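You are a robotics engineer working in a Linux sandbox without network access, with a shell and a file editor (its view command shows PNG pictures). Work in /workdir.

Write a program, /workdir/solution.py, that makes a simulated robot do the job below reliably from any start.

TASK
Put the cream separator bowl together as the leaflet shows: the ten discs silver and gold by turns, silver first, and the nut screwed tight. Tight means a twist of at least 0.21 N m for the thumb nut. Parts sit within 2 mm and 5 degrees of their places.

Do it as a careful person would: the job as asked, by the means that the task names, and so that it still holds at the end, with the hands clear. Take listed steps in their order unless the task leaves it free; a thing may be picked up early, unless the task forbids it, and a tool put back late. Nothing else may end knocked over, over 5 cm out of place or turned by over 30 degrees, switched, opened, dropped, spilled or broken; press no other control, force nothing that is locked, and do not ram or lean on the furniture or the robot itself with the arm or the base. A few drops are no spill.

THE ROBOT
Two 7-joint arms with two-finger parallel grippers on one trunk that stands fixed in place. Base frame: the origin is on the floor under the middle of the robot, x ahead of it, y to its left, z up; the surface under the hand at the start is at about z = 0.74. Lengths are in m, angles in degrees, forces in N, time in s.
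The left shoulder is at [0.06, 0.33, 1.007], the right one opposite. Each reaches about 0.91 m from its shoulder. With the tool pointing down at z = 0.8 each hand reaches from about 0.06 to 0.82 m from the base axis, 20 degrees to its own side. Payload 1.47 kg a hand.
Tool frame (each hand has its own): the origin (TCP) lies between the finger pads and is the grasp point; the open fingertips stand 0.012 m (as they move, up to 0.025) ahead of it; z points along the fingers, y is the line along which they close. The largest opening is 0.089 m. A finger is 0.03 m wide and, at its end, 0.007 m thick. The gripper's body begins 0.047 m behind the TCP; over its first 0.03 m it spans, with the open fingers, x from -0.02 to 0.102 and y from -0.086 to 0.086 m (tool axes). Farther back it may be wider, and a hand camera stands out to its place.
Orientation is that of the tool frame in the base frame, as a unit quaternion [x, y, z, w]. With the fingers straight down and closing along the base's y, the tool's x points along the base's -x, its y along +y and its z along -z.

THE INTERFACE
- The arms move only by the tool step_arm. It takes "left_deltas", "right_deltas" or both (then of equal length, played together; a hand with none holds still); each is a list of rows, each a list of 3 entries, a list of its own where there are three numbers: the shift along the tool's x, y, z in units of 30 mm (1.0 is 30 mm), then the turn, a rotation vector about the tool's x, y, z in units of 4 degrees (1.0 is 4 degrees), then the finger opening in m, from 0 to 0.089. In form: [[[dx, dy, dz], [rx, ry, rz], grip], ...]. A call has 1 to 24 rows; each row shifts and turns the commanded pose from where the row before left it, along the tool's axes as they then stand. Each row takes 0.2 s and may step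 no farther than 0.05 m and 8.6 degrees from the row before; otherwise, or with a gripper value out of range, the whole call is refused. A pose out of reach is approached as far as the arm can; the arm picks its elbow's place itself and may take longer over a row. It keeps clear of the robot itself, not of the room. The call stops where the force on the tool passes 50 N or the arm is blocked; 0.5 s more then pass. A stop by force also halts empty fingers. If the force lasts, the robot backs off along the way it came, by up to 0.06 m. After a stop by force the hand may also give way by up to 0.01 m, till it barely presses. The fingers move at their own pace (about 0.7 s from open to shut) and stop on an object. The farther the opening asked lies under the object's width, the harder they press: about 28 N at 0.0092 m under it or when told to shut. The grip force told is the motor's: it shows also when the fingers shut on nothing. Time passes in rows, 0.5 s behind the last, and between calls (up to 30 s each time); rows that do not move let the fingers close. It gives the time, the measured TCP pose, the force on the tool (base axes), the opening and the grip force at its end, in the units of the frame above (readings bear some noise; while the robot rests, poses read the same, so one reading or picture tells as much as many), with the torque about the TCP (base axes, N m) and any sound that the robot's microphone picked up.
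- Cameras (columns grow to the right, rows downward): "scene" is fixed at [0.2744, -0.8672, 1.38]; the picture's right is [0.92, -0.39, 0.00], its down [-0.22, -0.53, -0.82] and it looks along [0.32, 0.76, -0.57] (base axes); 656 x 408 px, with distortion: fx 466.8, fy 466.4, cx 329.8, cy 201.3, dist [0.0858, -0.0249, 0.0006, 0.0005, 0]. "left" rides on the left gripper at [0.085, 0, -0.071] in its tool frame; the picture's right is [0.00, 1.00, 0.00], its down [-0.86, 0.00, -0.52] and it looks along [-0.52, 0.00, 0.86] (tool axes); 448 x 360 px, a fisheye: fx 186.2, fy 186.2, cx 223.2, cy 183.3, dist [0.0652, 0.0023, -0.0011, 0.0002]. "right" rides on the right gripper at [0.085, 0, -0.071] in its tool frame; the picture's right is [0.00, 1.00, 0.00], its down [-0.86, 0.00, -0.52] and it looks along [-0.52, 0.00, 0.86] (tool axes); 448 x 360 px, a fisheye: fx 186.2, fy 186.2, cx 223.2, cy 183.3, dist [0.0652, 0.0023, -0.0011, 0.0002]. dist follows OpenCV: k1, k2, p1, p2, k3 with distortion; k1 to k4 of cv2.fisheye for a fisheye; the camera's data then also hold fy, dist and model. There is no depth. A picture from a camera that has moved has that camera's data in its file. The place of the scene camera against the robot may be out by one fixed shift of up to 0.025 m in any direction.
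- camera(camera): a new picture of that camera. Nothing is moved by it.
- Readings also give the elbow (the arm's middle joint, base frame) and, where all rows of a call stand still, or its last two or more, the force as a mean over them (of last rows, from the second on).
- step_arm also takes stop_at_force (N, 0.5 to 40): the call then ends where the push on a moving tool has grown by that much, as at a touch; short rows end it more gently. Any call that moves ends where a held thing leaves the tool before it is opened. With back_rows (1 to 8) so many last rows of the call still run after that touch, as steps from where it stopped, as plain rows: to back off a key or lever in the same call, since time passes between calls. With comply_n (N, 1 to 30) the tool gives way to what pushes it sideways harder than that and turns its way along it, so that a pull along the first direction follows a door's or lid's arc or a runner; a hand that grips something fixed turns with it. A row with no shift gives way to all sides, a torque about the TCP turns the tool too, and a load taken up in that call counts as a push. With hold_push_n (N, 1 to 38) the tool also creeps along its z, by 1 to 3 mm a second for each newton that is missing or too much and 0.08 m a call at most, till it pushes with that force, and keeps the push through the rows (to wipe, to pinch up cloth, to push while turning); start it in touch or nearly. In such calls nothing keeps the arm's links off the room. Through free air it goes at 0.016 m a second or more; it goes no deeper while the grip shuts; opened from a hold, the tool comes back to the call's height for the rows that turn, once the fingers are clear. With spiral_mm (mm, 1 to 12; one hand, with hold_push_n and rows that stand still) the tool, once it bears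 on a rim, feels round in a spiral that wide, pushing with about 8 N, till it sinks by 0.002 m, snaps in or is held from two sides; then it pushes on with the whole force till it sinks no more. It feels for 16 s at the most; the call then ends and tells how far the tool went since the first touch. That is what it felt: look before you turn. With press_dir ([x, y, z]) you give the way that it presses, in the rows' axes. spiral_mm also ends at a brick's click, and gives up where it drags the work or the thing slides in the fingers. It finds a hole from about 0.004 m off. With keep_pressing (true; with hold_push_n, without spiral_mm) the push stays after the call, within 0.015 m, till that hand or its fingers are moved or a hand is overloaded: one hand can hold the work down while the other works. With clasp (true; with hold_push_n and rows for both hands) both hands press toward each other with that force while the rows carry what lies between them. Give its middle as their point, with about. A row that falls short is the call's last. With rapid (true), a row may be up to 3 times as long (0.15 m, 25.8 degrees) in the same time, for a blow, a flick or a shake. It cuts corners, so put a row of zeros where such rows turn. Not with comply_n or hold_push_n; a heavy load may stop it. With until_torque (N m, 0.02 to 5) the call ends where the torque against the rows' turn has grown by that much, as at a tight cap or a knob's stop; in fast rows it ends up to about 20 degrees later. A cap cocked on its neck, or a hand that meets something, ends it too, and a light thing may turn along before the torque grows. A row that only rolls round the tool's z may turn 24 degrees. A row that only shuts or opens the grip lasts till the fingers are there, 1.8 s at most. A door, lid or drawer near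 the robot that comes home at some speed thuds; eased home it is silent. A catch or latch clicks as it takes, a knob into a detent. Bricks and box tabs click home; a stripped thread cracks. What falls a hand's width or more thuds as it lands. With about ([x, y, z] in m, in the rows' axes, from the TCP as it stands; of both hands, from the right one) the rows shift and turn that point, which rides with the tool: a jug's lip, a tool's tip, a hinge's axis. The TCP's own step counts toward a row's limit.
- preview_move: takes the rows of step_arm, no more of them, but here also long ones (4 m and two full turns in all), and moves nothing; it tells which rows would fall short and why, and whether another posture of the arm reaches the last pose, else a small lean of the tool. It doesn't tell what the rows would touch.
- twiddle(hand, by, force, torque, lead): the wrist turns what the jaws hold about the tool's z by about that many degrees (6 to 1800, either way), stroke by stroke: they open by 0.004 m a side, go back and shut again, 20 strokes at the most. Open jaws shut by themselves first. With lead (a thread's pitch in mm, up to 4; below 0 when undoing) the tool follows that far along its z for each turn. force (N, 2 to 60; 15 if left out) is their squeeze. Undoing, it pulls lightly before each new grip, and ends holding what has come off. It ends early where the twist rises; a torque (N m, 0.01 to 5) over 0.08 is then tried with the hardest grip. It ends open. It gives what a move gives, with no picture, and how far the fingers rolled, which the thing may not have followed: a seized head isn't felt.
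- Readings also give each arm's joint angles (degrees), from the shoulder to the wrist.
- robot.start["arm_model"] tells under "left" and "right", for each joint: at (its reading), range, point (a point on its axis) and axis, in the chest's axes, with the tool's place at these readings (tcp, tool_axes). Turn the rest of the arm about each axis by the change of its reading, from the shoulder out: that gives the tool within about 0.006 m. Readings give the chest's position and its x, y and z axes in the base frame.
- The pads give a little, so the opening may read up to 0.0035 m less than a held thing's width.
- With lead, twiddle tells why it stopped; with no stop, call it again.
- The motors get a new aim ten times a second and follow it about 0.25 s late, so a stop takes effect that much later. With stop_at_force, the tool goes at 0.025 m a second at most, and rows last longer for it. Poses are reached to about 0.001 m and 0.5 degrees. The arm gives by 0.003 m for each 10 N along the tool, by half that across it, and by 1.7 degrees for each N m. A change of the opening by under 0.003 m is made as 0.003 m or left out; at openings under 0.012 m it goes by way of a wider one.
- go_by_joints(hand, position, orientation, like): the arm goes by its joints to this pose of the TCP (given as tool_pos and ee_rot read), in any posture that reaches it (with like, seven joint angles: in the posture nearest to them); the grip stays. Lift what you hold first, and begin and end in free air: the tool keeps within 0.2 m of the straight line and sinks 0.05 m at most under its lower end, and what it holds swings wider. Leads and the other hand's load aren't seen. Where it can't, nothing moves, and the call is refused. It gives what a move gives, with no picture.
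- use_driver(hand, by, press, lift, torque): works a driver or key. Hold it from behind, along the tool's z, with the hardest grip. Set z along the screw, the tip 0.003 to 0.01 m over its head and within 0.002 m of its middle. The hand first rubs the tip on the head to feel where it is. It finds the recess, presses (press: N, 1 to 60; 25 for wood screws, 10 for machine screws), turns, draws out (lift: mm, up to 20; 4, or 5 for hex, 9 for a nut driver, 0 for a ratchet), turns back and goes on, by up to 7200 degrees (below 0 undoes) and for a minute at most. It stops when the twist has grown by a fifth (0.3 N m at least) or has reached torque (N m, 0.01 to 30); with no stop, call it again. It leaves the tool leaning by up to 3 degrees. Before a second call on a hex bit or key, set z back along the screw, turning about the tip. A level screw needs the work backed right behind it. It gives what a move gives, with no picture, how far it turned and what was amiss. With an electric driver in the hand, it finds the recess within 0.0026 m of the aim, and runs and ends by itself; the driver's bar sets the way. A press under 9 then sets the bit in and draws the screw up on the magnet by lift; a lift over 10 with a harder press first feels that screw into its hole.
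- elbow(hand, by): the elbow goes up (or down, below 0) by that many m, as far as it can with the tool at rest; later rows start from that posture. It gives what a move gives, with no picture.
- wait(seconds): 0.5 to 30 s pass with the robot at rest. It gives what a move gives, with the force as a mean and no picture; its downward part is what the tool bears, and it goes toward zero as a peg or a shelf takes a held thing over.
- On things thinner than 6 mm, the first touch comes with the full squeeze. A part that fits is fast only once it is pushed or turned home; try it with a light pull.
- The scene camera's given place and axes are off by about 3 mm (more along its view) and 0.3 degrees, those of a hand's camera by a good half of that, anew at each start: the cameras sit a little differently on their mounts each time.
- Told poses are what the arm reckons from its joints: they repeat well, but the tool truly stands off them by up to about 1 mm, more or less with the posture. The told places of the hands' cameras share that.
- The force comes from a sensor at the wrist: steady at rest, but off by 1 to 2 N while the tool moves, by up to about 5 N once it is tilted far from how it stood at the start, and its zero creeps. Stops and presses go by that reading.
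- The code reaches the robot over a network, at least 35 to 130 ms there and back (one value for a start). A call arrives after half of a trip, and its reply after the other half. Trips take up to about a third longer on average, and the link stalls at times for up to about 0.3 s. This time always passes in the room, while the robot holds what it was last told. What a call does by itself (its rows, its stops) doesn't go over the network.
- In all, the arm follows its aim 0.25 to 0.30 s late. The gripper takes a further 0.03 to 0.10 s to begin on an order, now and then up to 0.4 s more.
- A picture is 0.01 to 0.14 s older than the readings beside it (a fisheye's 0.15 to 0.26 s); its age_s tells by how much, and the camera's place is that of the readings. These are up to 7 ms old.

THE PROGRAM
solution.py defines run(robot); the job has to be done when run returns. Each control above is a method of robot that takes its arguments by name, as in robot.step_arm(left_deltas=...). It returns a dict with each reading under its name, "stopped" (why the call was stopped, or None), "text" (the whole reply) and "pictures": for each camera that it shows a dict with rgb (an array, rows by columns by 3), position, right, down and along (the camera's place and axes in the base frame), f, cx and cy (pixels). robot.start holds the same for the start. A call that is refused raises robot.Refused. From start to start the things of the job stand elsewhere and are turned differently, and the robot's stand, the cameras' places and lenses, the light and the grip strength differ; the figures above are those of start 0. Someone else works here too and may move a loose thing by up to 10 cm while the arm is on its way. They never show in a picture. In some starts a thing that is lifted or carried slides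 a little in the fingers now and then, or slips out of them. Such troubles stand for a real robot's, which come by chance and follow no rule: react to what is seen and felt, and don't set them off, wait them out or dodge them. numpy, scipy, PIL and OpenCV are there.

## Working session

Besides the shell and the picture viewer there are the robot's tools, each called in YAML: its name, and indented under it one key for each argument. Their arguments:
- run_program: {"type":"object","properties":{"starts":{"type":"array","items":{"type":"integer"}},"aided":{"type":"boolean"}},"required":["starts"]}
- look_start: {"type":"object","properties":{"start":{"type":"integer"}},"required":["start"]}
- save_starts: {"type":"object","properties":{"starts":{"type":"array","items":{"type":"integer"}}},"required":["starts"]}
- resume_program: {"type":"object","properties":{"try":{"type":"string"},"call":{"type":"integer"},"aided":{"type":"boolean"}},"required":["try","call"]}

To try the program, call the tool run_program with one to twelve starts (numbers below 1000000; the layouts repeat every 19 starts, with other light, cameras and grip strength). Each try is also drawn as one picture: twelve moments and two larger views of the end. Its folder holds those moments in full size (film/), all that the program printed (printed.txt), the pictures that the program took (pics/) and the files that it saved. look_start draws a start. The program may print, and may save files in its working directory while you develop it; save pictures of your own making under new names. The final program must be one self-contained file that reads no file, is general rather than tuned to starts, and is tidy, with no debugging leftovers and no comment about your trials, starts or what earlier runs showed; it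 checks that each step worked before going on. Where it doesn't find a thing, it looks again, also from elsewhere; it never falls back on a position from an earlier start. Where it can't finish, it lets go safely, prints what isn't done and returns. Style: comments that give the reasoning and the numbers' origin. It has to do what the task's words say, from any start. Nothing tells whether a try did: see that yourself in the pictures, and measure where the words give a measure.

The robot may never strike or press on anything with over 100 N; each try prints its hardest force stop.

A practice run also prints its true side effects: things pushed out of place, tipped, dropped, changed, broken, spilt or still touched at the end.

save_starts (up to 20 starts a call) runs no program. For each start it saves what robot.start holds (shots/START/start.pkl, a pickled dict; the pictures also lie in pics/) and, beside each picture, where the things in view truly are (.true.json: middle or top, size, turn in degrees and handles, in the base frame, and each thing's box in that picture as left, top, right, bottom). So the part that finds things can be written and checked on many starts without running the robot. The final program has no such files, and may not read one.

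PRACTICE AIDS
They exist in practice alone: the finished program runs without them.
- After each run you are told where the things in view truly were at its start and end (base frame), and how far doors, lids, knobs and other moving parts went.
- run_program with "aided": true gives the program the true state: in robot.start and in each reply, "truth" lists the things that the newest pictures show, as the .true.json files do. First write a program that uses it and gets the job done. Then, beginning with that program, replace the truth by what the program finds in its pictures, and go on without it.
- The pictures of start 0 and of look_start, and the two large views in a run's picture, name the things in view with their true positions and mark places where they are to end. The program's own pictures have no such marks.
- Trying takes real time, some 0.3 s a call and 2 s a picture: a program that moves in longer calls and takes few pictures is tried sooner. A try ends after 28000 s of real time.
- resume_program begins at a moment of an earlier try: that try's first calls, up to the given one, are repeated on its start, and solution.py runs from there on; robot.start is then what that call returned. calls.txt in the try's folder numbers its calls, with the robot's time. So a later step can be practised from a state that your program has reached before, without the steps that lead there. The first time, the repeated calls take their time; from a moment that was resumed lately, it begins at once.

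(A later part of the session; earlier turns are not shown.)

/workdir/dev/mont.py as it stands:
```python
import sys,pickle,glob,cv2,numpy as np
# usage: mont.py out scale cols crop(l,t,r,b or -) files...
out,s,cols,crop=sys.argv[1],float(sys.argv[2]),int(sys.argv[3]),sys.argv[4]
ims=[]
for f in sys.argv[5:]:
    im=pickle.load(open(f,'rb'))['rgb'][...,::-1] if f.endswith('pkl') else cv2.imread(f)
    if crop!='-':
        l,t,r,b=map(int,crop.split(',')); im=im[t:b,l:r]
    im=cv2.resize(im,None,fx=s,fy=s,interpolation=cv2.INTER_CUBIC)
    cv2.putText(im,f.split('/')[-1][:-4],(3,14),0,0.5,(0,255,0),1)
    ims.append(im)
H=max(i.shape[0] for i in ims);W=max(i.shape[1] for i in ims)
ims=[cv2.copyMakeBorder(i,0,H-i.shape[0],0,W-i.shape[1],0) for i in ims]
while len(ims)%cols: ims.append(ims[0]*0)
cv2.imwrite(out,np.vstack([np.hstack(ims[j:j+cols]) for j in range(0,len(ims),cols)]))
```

```bash
cd /workdir; cat runs/005_start0/printed.txt
```

```text
gj         1.1 [ 0.   0.5 -0.4] [-0.45  0.19  0.03]
zero       2.0 [-0.2  0.1  0.3] [0.   0.   0.13]
zero       2.8 [-0.1  0.1  0.3] [0.   0.   0.13]
go         4.8 [ 0.2 -0.9 -0.3] [0.11 0.02 0.04]
zero       5.6 [-0.4 -0.5 -0.1] [ 0.02 -0.11  0.04]
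zero       6.4 [-0.4 -0.5 -0.1] [ 0.02 -0.11  0.04]
zero       7.2 [-0.4 -0.5 -0.1] [ 0.02 -0.11  0.04]
zero5      8.8 [-0.4 -0.5 -0.1] [ 0.02 -0.11  0.04]
go         10.2 [-0.4 -0.7  0.3] [0.   0.   0.04]
zero       11.1 [-0.3 -0.3  0.2] [ 0.02 -0.11  0.04]
zero       11.9 [-0.3 -0.3  0.2] [ 0.02 -0.11  0.04]
zero       12.7 [-0.3 -0.3  0.2] [ 0.02 -0.11  0.04]
zero5      14.3 [-0.4 -0.4  0.2] [ 0.02 -0.11  0.04]
go         16.5 [ 0.  -0.3  0.4] [ 0.15 -0.21  0.15]
zero       17.3 [-0.1 -0.3  0.3] [ 0.02 -0.11 -0.08]
zero       18.1 [-0.1 -0.2  0.3] [ 0.02 -0.11 -0.08]
zero       18.9 [-0.1 -0.2  0.3] [ 0.02 -0.11 -0.08]
zero5      20.6 [-0.1 -0.2  0.3] [ 0.02 -0.11 -0.08]
tail3      23.0 [-0.6 -0.6  0.3] [ 0.02 -0.11 -0.08]
tail3      25.0 [-0.7 -0.8  0.1] [ 0.02 -0.11 -0.08]
tail3      27.8 [ 0.2 -0.6  0. ] [ 0.02 -0.11 -0.08]
down       28.6 [ 0.  -0.5  0. ] [ 0.02 -0.11 -0.08]
down       29.4 [-0.5 -1.4  0.5] [ 0.13 -0.09 -0.08]
down       30.2 [-0.2 -0.7  0.2] [ 0.02 -0.11 -0.08]
down       31.0 [-0.1 -0.8 -0.1] [ 0.13 -0.09 -0.08]
down       31.9 [-0.1 -0.7  0.1] [ 0.13 -0.09 -0.08]
down       32.7 [ 0.1 -0.7 -0.3] [ 0.13 -0.09 -0.08]
x+.2       33.5 [-0.1 -0.8  0.1] [ 0.02 -0.11 -0.08]
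x+.2       34.3 [-0.3 -0.8  0. ] [ 0.02 -0.11 -0.08]
x+.2       35.1 [-0.5 -0.8  0. ] [ 0.02 -0.11 -0.08]
x+.2       35.9 [-0.7 -0.8  0. ] [ 0.02 -0.11 -0.08]
x+.2       36.8 [ 0.1 -1.4  0.1] [ 0.02 -0.11 -0.08]
x+.2       37.6 [-0.1 -1.3  0.1] [ 0.02 -0.11 -0.08]
x-.2       38.4 [ 0.1 -1.4  0.2] [ 0.02 -0.11 -0.08]
x-.2       39.2 [ 0.3 -1.3  0.1] [ 0.02 -0.11 -0.08]
x-.2       40.0 [-0.6 -0.7  0.3] [ 0.02 -0.11 -0.08]
x-.2       40.8 [-0.3 -0.7  0.2] [ 0.02 -0.11 -0.08]
x-.2       41.6 [-0.1 -0.6  0.2] [ 0.02 -0.11 -0.08]
x-.2       42.4 [ 0.  -0.7  0.2] [ 0.02 -0.11 -0.08]
y+-.3      43.2 [ 0.1 -0.9  0.2] [ 0.02 -0.11 -0.08]
y+-.3      44.0 [ 0.  -0.7  0.2] [ 0.02 -0.11 -0.08]
y+-.3      44.9 [ 0.1 -0.9  0.2] [ 0.02 -0.11 -0.08]
y+-.3      45.6 [ 0.1 -0.7  0.2] [ 0.02 -0.11 -0.08]
y+-.3      46.5 [ 0.  -1.   0.2] [ 0.02 -0.11 -0.08]
y+-.3      47.3 [ 0.1 -0.6  0.2] [ 0.02 -0.11 -0.08]
z+-20      48.9 [-0.4 -0.4  0.2] [ 0.04 -0.23 -0.08]
z+-20      50.5 [-0.4 -0.9 -0.7] [ 0.13 -0.09 -0.08]
z+-20      52.1 [-0.3 -0.8  0.6] [ 0.04 -0.23 -0.08]
z+-20      53.7 [-0.7 -0.9 -0.2] [ 0.13 -0.09 -0.08]
z+-20      55.3 [-0.6 -0.9  0.4] [ 0.04 -0.23 -0.08]
z+-20      56.9 [-0.1 -0.7 -0.2] [ 0.13 -0.09 -0.08]
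```

```bash
cd /workdir; cat > dev/lib1.py <<'E'
import numpy as np, cv2, pickle, time
from scipy.spatial.transform import Rotation as Rot
DOWN=np.array([[-1.,0,0],[0,1,0],[0,0,-1]])
def Rz(d): return Rot.from_euler('z',d,degrees=True).as_matrix()
def Ry(d): return Rot.from_euler('y',d,degrees=True).as_matrix()
def ori(yaw,lean=0): return Rz(yaw)@Ry(lean)@DOWN
def tip(w): return np.interp(w,[0,.018,.032,.045,.06,.075,.089],[.0241,.0252,.0249,.0236,.0209,.0172,.0122])
class Bot:
    def __init__(s,robot):
        s.r=robot; s.last=dict(robot.start); s.n=0
        s.L=Arm(s,'left'); s.R=Arm(s,'right')
    def call(s,name,**kw):
        o=getattr(s.r,name)(**kw); s.last.update(o); return o
    def snap(s,c,tag):
        o=s.call('camera',camera=c); rec=dict(o['pictures'][c]); rec['rgb']=np.array(rec['rgb'])
        rec['tag']=tag; rec['cam']=c; rec['truth']=o.get('truth')
        for a in(s.L,s.R): rec[a.h+'_pose']=a.pose(); rec[a.h+'_width']=s.last[a.h+'_width']
        pickle.dump(rec,open(f'snap_{s.n:03d}_{tag}.pkl','wb')); s.n+=1
        return rec
class Arm:
    def __init__(s,b,h):
        s.b=b;s.h=h;s.sh=np.array([0.06,0.33 if h=='left' else -0.33]); s.sync(); s.grip=min(0.089,b.last[h+'_width']+1e-4)
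    def get(s,k): return s.b.last[s.h+'_'+k]
    def pose(s): return np.array(s.get('tool_pos'),float),Rot.from_quat(s.get('ee_rot')).as_matrix()
    def sync(s): s.p,s.R=s.pose()
    def az(s,p): return np.degrees(np.arctan2(p[1]-s.sh[1],p[0]-s.sh[0]))
    def ang(s,p,R):
        yaw=np.degrees(np.arctan2(-R[0,1],R[1,1])); z=Rz(-yaw)@R[:,2]
        return s.az(p)+(yaw-s.az(p))%360,np.degrees(np.arctan2(-z[0],-z[2]))
    def gj(s,p,yaw):
        rel=(yaw-s.az(p))%360; j7=rel-180 if s.h=='left' else 180-rel
        s.b.call('go_by_joints',hand=s.h,position=list(p),orientation=Rot.from_matrix(ori(yaw)).as_quat().tolist(),like=[0,0,0,100,0,80,j7]); s.p=np.array(p,float); s.R=ori(yaw)
    def go(s,p,yaw=None,lean=None,grip=None,step=0.04,tail=0,**kw):
        p=np.array(p,float); y0,l0=s.ang(s.p,s.R)
        y1=y0 if yaw is None else s.az(p)+(yaw-s.az(p))%360; l1=l0 if lean is None else lean
        if grip is not None: s.grip=grip
        n=max(1,int(np.ceil(max(np.linalg.norm(p-s.p)/step,np.hypot(y1-y0,l1-l0)/7.5))))
        rows=[];q,Q=s.p,s.R
        for i in range(1,n+1):
            u=i/n; q2=s.p+(p-s.p)*u; Q2=ori(y0+(y1-y0)*u,l0+(l1-l0)*u)
            rows.append([(Q.T@(q2-q)/0.03).tolist(),(np.degrees(Rot.from_matrix(Q.T@Q2).as_rotvec())/4).tolist(),s.grip]); q,Q=q2,Q2
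        rows+=[[[0,0,0],[0,0,0],s.grip]]*tail
        s.p,s.R=q,Q
        for i in range(0,len(rows),24):
            o=s.b.call('step_arm',**{s.h+'_deltas':rows[i:i+24]},**kw)
            if o['stopped']: s.sync(); print('   STOP',o['stopped'][:90],s.get('tool_pos'),s.get('ft_force')); break
        ex=[l for l in o['text'].split('\n') if not l.startswith(('t:','left_','right_','chest','left joints','right joints','stopped'))]
        if ex: print('   TEXT',ex)
        e=s.pose()[0]-s.p
        if np.linalg.norm(e)>0.002: print('   OFF',np.round(e*1000,1),s.get('joint angles'))
        return o
    def fine(s,p):
        for i in range(4):
            e=np.array(p)-s.pose()[0]
            if np.hypot(*e[:2])<0.0003 and abs(e[2])<0.0006: break
            s.go(s.p+0.6*e)
        print('   fine',i,np.round((np.array(p)-s.pose()[0])*1000,1))
    def dz(s,d,**kw): return s.go(s.p+[0,0,d],**kw)
    def jaw(s,w):
        o=s.go(s.p,grip=w); print('   jaw',w,s.get('width'),s.get('gripper_force'),s.get('ft_force'),s.get('tool_pos')); return o
    def snap(s,tag): return s.b.snap(s.h,tag)
def thing(T,name): return [t for t in T if t['name']==name]
def show(b,name):
    for t in thing(b.last['truth'],name): print('   TRUE',name,t['centre'],t['size'],t['tilt'],t['foot_top_z'])
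E
cat > dev/e5.py <<'E'
def run(robot):
    b=Bot(robot); T=robot.start['truth']; B=np.array([0.5093,-0.0996])
    b.L.gj([0.42,0.33,1.0],45); b.R.gj([0.42,-0.33,1.0],-45)
    a=b.R; t=thing(T,'rubber ring')[0]; c=np.array(t['centre']); c[2]=0.7575; yaw=t['yaw']; lean=35
    R=ori(yaw,lean); corner=np.array([-0.015,0,0.0245])
    off=-0.0357*R[:,1]-0.0018*(-Rz(yaw)[:,0])+[0,0,-0.005]-R@corner   # TCP from ring centre
    a.go([0.55,-0.2,0.95],yaw,lean,grip=0.018)
    a.go(c+off+[0,0,0.03]); a.snap('ring'); b.snap('scene','ring')
    a.go(c+off,step=0.005,stop_at_force=5); a.fine(c+off); a.snap('ring')
    a.jaw(0.0); a.snap('ring')
    a.dz(0.03,step=0.01); a.snap('ring'); show(b,'rubber ring'); b.snap('scene','ring')
    a.go(np.r_[c[:2],0.89]+off); a.go(np.r_[B,0.89]+off); a.snap('ring'); show(b,'rubber ring')
    a.go(np.r_[B,0.83]+off,step=0.01);a.snap('ring');b.snap('scene','ring')
    a.go(np.r_[B,0.785]+off,step=0.003,stop_at_force=3); a.snap('ring'); show(b,'rubber ring');b.snap('scene','ring')
    a.dz(0.001); a.jaw(0.016); a.snap('ring'); show(b,'rubber ring')
    a.dz(0.1,step=0.01); a.snap('ring'); show(b,'rubber ring')
    a.go([0.42,-0.33,1.0],-45,0)
E
cat dev/lib1.py dev/e5.py > solution.py
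```

```text
(no output)
```

run_program:
  starts: [0]
  aided: true

```text
start 0: the program ran to its end; ended at 28 s after 29 calls; force stops 0; side effects: none; picture: runs/006_start0/film.png
truly, at the start (base frame, m): rubber ring middle [0.648, -0.135, 0.757], turned -98.0 degrees; disc carrier middle [0.801, 0.147, 0.769], turned 79.0 degrees; silver disc middle [0.522, 0.203, 0.771], turned -77.0 degrees; gold disc middle [0.477, -0.272, 0.771], turned -109.0 degrees; silver disc middle [0.541, 0.12, 0.771], turned -77.0 degrees; gold disc middle [0.448, -0.353, 0.771], turned -109.0 degrees; silver disc middle [0.56, 0.036, 0.771], turned -77.0 degrees; gold disc middle [0.42, -0.434, 0.771], turned -109.0 degrees; silver disc middle [0.604, 0.222, 0.771], turned -77.0 degrees; gold disc middle [0.556, -0.299, 0.771], turned -109.0 degrees; silver disc middle [0.623, 0.138, 0.771], turned -77.0 degrees; gold disc middle [0.528, -0.38, 0.771], turned -109.0 degrees; necked disc middle [0.642, 0.054, 0.777], turned -77.0 degrees; bowl hood middle [0.737, -0.457, 0.775], turned 84.0 degrees; thumb nut middle [0.644, -0.323, 0.747], turned 18.0 degrees; peg board middle [0.488, -0.367, 0.763], turned -109.0 degrees
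truly, at the end (base frame, m): rubber ring middle [0.51, -0.1, 0.777], turned -100.0 degrees; disc carrier middle [0.801, 0.147, 0.769], turned 79.0 degrees; silver disc middle [0.522, 0.203, 0.771], turned -77.0 degrees; gold disc middle [0.477, -0.272, 0.771], turned -109.0 degrees; silver disc middle [0.541, 0.12, 0.771], turned -77.0 degrees; gold disc middle [0.448, -0.353, 0.771], turned -109.0 degrees; silver disc middle [0.56, 0.036, 0.771], turned -77.0 degrees; gold disc middle [0.42, -0.434, 0.771], turned -109.0 degrees; silver disc middle [0.604, 0.222, 0.771], turned -77.0 degrees; gold disc middle [0.556, -0.299, 0.771], turned -109.0 degrees; silver disc middle [0.623, 0.138, 0.771], turned -77.0 degrees; gold disc middle [0.528, -0.38, 0.771], turned -109.0 degrees; necked disc middle [0.642, 0.054, 0.777], turned -77.0 degrees; bowl hood middle [0.737, -0.457, 0.775], turned 84.0 degrees; thumb nut middle [0.644, -0.323, 0.747], turned 18.0 degrees; peg board middle [0.488, -0.367, 0.763], turned -109.0 degrees
   fine 1 [ 0.1 -0.3  0.3]
   jaw 0.0 0.0059 27.3 [0.0, -0.1, -0.2] [0.6123, -0.1335, 0.7817]
   TRUE rubber ring [0.649, -0.137, 0.788] [0.078, 0.078, 0.003] 1 [0.785, 0.79]
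   TRUE rubber ring [0.509, -0.101, 0.889] [0.078, 0.078, 0.003] 1 [0.887, 0.892]
   STOP stopped in row 15 (right hand): the force on the tool changed by as much as was asked; the [0.4743, -0.0981, 0.8148] [0.1, 0.2, 0.0]
   TRUE rubber ring [0.51, -0.1, 0.791] [0.078, 0.078, 0.003] 1 [0.789, 0.794]
   jaw 0.016 0.0161 0.0 [0.0, 0.1, -0.3] [0.474, -0.0978, 0.8161]
   TRUE rubber ring [0.51, -0.1, 0.777] [0.078, 0.078, 0.003] 0 [0.776, 0.779]
   TRUE rubber ring [0.51, -0.1, 0.777] [0.078, 0.078, 0.003] 0 [0.776, 0.779]
```

```bash
cd /workdir; R=runs/006_start0; python3 dev/mont.py v/a.png 2 3 94,110,354,300 $R/snap_00[023467]* $R/snap_009* $R/snap_01[12]*; python3 dev/mont.py v/b.png 2.2 2 150,60,520,330 $R/snap_005* $R/snap_010*
```

```text
(no output)
```

View /workdir/v/a.png

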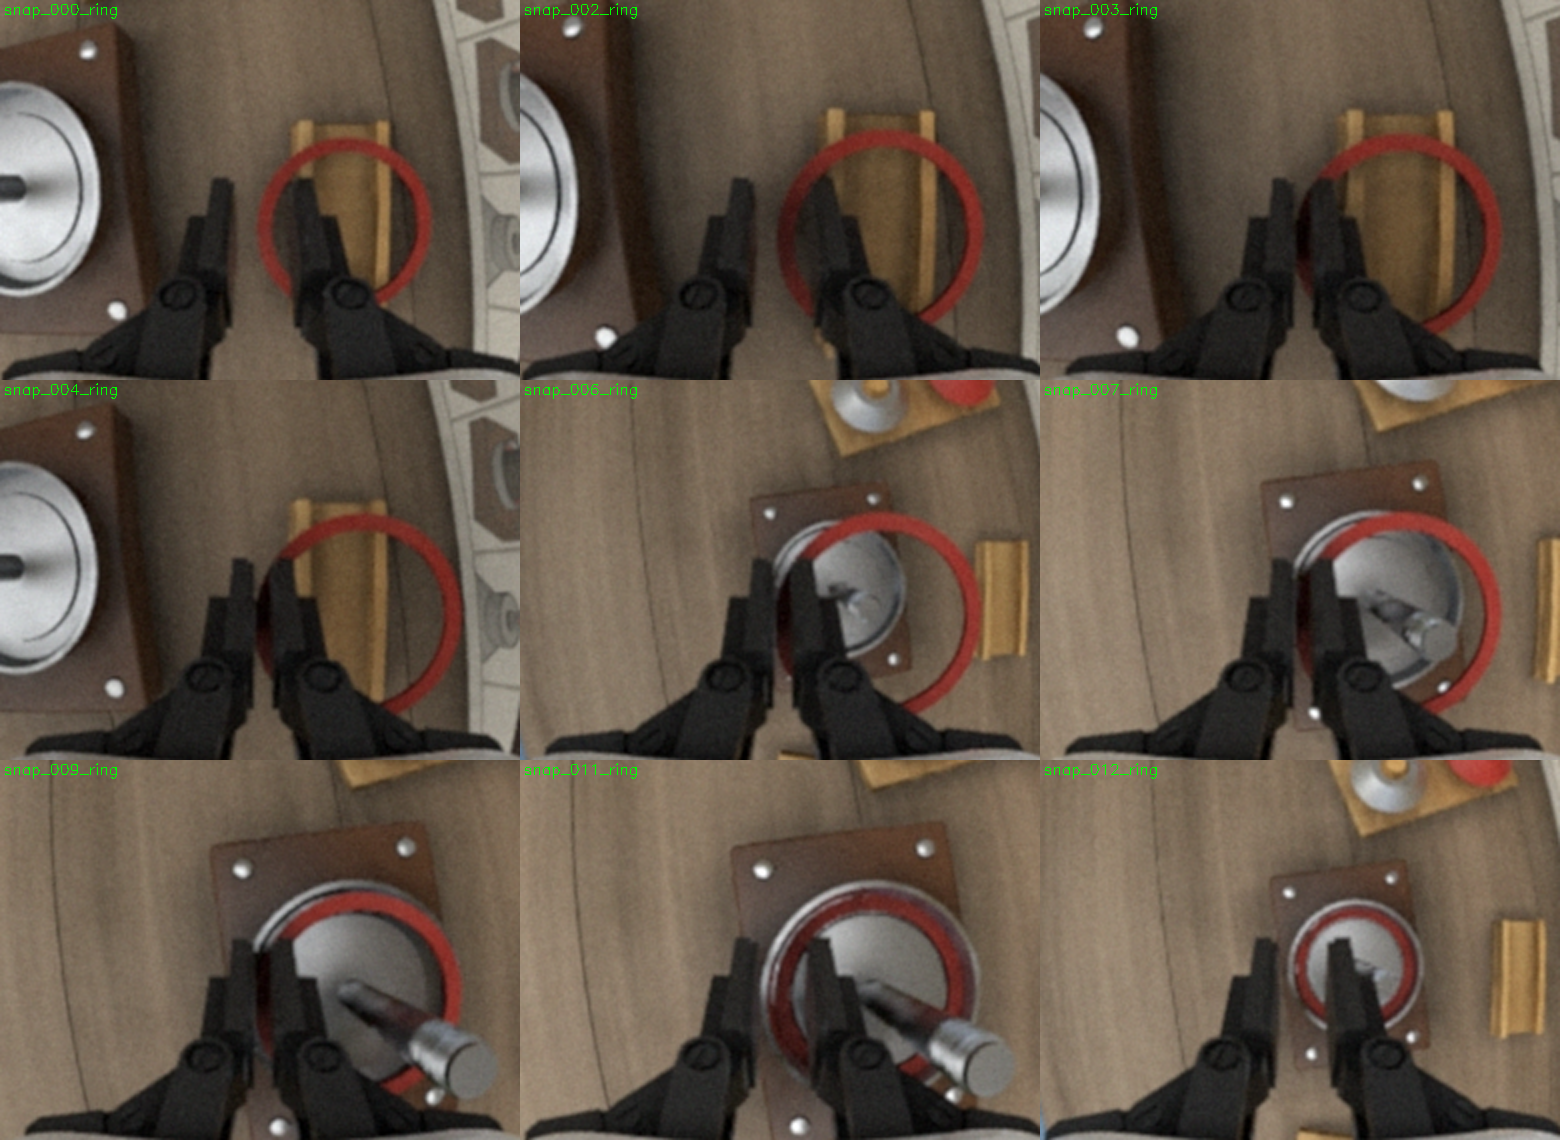

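View /workdir/v/b.png

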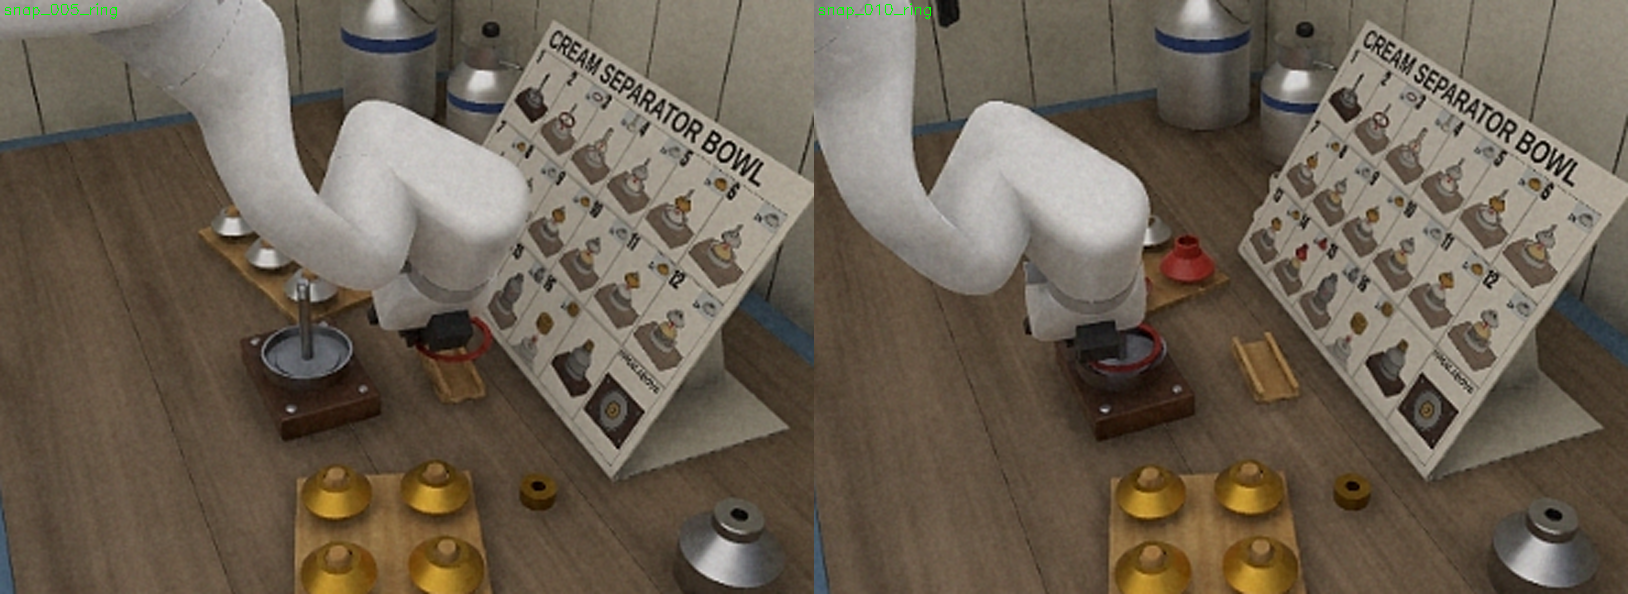

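```bash
cd /workdir; cat > dev/e6.py <<'E'
def run(robot):
    b=Bot(robot); B=np.array([0.5093,-0.0996]); b.snap('scene','s'); 
    S=[(0.522, 0.203), (0.541, 0.12), (0.56, 0.036), (0.604, 0.222), (0.623, 0.138)]
    G=[(0.477, -0.272), (0.448, -0.353), (0.42, -0.434), (0.556, -0.299), (0.528, -0.38)]
    def home(a): a.go([0.42,0.25*np.sign(a.sh[1]),0.96])
    def move(a,name,c,yaw,wopen,w,ztip,zplace,yaw2,rel,snap=True,guard=4):
        print('==',name)
        a.go([*c,0.93],yaw,0,grip=wopen); z=ztip+tip(w)
        a.go([*c,z+0.04],step=0.025)
        a.go([*c,z],step=0.005,stop_at_force=5); a.fine([*c,z])
        if snap: a.snap(name)
        a.jaw(w-0.010); a.dz(0.03,step=0.005); a.go([*c,0.93]); 
        a.go([*B,0.93],yaw2); a.fine([*B,0.93]); 
        if snap: a.snap(name); show(b,name) if 'silver' not in name and 'gold' not in name else 0
        a.go([*B,zplace+tip(w)],step=0.004,stop_at_force=guard)
        if snap: a.snap(name)
        if rel is None: return
        a.jaw(rel); a.go([*B,0.92],step=0.02); a.snap(name+'_done')
        for t in thing(b.last['truth'],name):
            if np.hypot(*(np.array(t['centre'][:2])-B))<0.05: print('   TRUE',name,t['centre'],t['tilt'],t['foot_top_z'])
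        home(a)
    move(b.L,'disc carrier',(0.801,0.147),90,0.04,0.021,0.780,0.815,30,0.035)
    for i in range(5):
        move(b.L,'silver disc',S[i],30,0.074,0.06,0.758,0.8005,30,0.068,snap=i in(0,4))
        move(b.R,'gold disc',G[i],-30,0.074,0.06,0.758,0.8005,-30,0.068,snap=i in(0,4))
    move(b.L,'necked disc',(0.642,0.054),30,0.045,0.027,0.783,0.815,30,0.04)
    move(b.R,'bowl hood',(0.737,-0.457),-40,0.055,0.036,0.8015,0.835,-30,0.05)
    move(b.R,'thumb nut',(0.644,-0.323),-30,0.05,0.032,0.744,0.860,-30,None)
    b.snap('scene','s'); show(b,'thumb nut')
E
cat dev/lib1.py dev/e6.py > solution.py
```

```text
(no output)
```

resume_program:
  try: "006_start0"
  call: 29
  aided: true

```text
start 0: the program ran to its end; ended at 515 s after 308 calls; force stops 0; side effects: bowl nut is still touched; picture: runs/007_start0/film.png
truly, at the start (base frame, m): rubber ring middle [0.648, -0.135, 0.757], turned -98.0 degrees; disc carrier middle [0.801, 0.147, 0.769], turned 79.0 degrees; silver disc middle [0.522, 0.203, 0.771], turned -77.0 degrees; gold disc middle [0.477, -0.272, 0.771], turned -109.0 degrees; silver disc middle [0.541, 0.12, 0.771], turned -77.0 degrees; gold disc middle [0.448, -0.353, 0.771], turned -109.0 degrees; silver disc middle [0.56, 0.036, 0.771], turned -77.0 degrees; gold disc middle [0.42, -0.434, 0.771], turned -109.0 degrees; silver disc middle [0.604, 0.222, 0.771], turned -77.0 degrees; gold disc middle [0.556, -0.299, 0.771], turned -109.0 degrees; silver disc middle [0.623, 0.138, 0.771], turned -77.0 degrees; gold disc middle [0.528, -0.38, 0.771], turned -109.0 degrees; necked disc middle [0.642, 0.054, 0.777], turned -77.0 degrees; bowl hood middle [0.737, -0.457, 0.775], turned 84.0 degrees; thumb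 nut middle [0.644, -0.323, 0.747], turned 18.0 degrees; peg board middle [0.488, -0.367, 0.763], turned -109.0 degrees
truly, at the end (base frame, m): rubber ring middle [0.51, -0.1, 0.777], turned -100.0 degrees; disc carrier middle [0.804, 0.145, 0.769], turned 79.0 degrees; silver disc middle [0.41, 0.12, 0.748], turned -55.0 degrees; gold disc middle [0.509, -0.101, 0.786], turned -112.0 degrees; silver disc middle [0.393, 0.034, 0.748], turned -9.0 degrees; gold disc middle [0.508, -0.101, 0.789], turned -108.0 degrees; silver disc middle [0.377, 0.058, 0.757], turned -15.0 degrees; gold disc middle [0.508, -0.101, 0.792], turned -108.0 degrees; silver disc middle [0.694, 0.123, 0.776], turned 2.0 degrees; gold disc middle [0.508, -0.101, 0.795], turned -104.0 degrees; silver disc middle [0.691, 0.04, 0.771], turned -91.0 degrees; gold disc middle [0.507, -0.1, 0.798], turned -104.0 degrees; necked disc middle [0.69, -0.046, 0.777], turned -91.0 degrees; bowl hood middle [0.692, -0.127, 0.785], turned 84.0 degrees; thumb nut middle [0.509, -0.1, 0.87], turned 15.0 degrees; ring rest middle [0.67, -0.138, 0.748], turned -95.0 degrees
1.8, 88.2, -127.2]
== bowl hood
   OFF [ 1.4  0.9 -1.3] [7.0, 58.6, -33.9, 58.5, 30.4, 70.5, -163.3]
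   OFF [ 1.6  1.  -1.4] [7.0, 58.6, -33.9, 58.5, 30.4, 70.5, -163.3]
   fine 3 [ 0.7  0.1 -0.6]
   OFF [ 0.8  0.8 -1.7] [7.1, 58.3, -34.0, 59.0, 30.3, 70.3, -163.4]
   jaw 0.025999999999999995 0.0367 27.5 [0.4, 0.5, -0.7] [0.7364, -0.4571, 0.8256]
   OFF [ 0.3  0.9 -2.9] [2.8, 55.7, -32.9, 44.8, 26.7, 85.1, -159.8]
   OFF [ 2.  -0.6  0.4] [61.4, 10.9, -36.3, 112.3, 7.1, 59.0, -128.2]
   OFF [ 2.1 -0.4  0.6] [61.5, 10.6, -36.3, 112.7, 6.9, 58.8, -127.9]
   OFF [ 2.6 -0.3  0.9] [61.5, 10.6, -36.3, 112.7, 6.9, 58.8, -128.0]
   OFF [1.9 0.3 0.9] [61.6, 10.4, -36.2, 112.8, 6.9, 58.7, -127.8]
   fine 3 [ 1.1 -0.4  1.6]
   TRUE bowl hood [0.535, -0.114, 0.888] [0.078, 0.078, 0.071] 61 [0.823, 0.954]
   STOP stopped in row 5 (right hand): the force on the tool changed by as much as was asked; the  [0.5101, -0.1005, 0.9173] [1.7, -0.8, -1.6]
   OFF [-2.3  0.9  0. ] [60.7, 11.4, -35.4, 113.8, 7.9, 57.4, -128.7]
   jaw 0.05 0.0504 0.0 [0.1, 0.2, -0.8] [0.5078, -0.0996, 0.9173]
   OFF [-2.1  1.6 -0.4] [60.8, 11.3, -35.4, 113.5, 7.8, 57.7, -128.4]
   OFF [-2.3  1.1 -0.4] [53.8, -24.6, -37.1, 137.2, -16.1, 63.7, -123.5]
== thumb nut
   OFF [-2.8  0.5  1.2] [36.3, 29.8, -44.7, 92.1, 22.1, 67.2, -163.2]
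   OFF [-1.8  0.9  0.8] [34.2, 39.4, -40.0, 98.7, 30.5, 53.2, -168.3]
   OFF [-1.6  0.5  1.9] [32.0, 43.0, -36.8, 99.2, 32.6, 48.8, -169.6]
   OFF [-1.7  0.4  1.4] [31.7, 43.3, -36.7, 99.0, 32.7, 48.8, -169.6]
   OFF [-2.   0.7  1.8] [31.7, 43.3, -36.7, 99.0, 32.7, 48.8, -169.6]
   OFF [-2.3  0.8  2.1] [31.7, 43.3, -36.7, 99.0, 32.7, 48.8, -169.6]
   OFF [-2.1  0.4  2.1] [31.6, 43.4, -36.6, 98.7, 32.7, 48.9, -169.6]
   fine 3 [ 0.   0.3 -0.2]
   OFF [-2.1  0.4  2.1] [31.6, 43.4, -36.6, 98.7, 32.7, 48.9, -169.6]
   jaw 0.022 0.0311 22.8 [-0.2, 0.3, -1.1] [0.644, -0.3233, 0.7691]
   OFF [-2.2  0.7  1.9] [33.5, 40.7, -39.3, 98.5, 31.3, 52.1, -168.8]
   OFF [-1.4  1.2  0.8] [37.1, 30.7, -46.0, 91.5, 23.1, 67.7, -163.7]
   OFF [-2.   0.4  0.6] [67.5, 11.1, -42.5, 112.9, 8.5, 59.1, -128.8]
   OFF [-2.   0.5  0.5] [67.3, 11.4, -42.5, 112.6, 8.7, 59.1, -129.1]
   fine 3 [-0.2 -0.2  0. ]
   TRUE thumb nut [0.509, -0.099, 0.908] [0.032, 0.032, 0.014] 0 [0.901, 0.915]
   STOP stopped in row 12 (right hand): the force on the tool changed by as much as was asked; the [0.5095, -0.0994, 0.8913] [0.7, -0.6, -1.1]
   TRUE thumb nut [0.509, -0.1, 0.87] [0.032, 0.032, 0.014] 0 [0.863, 0.877]
```

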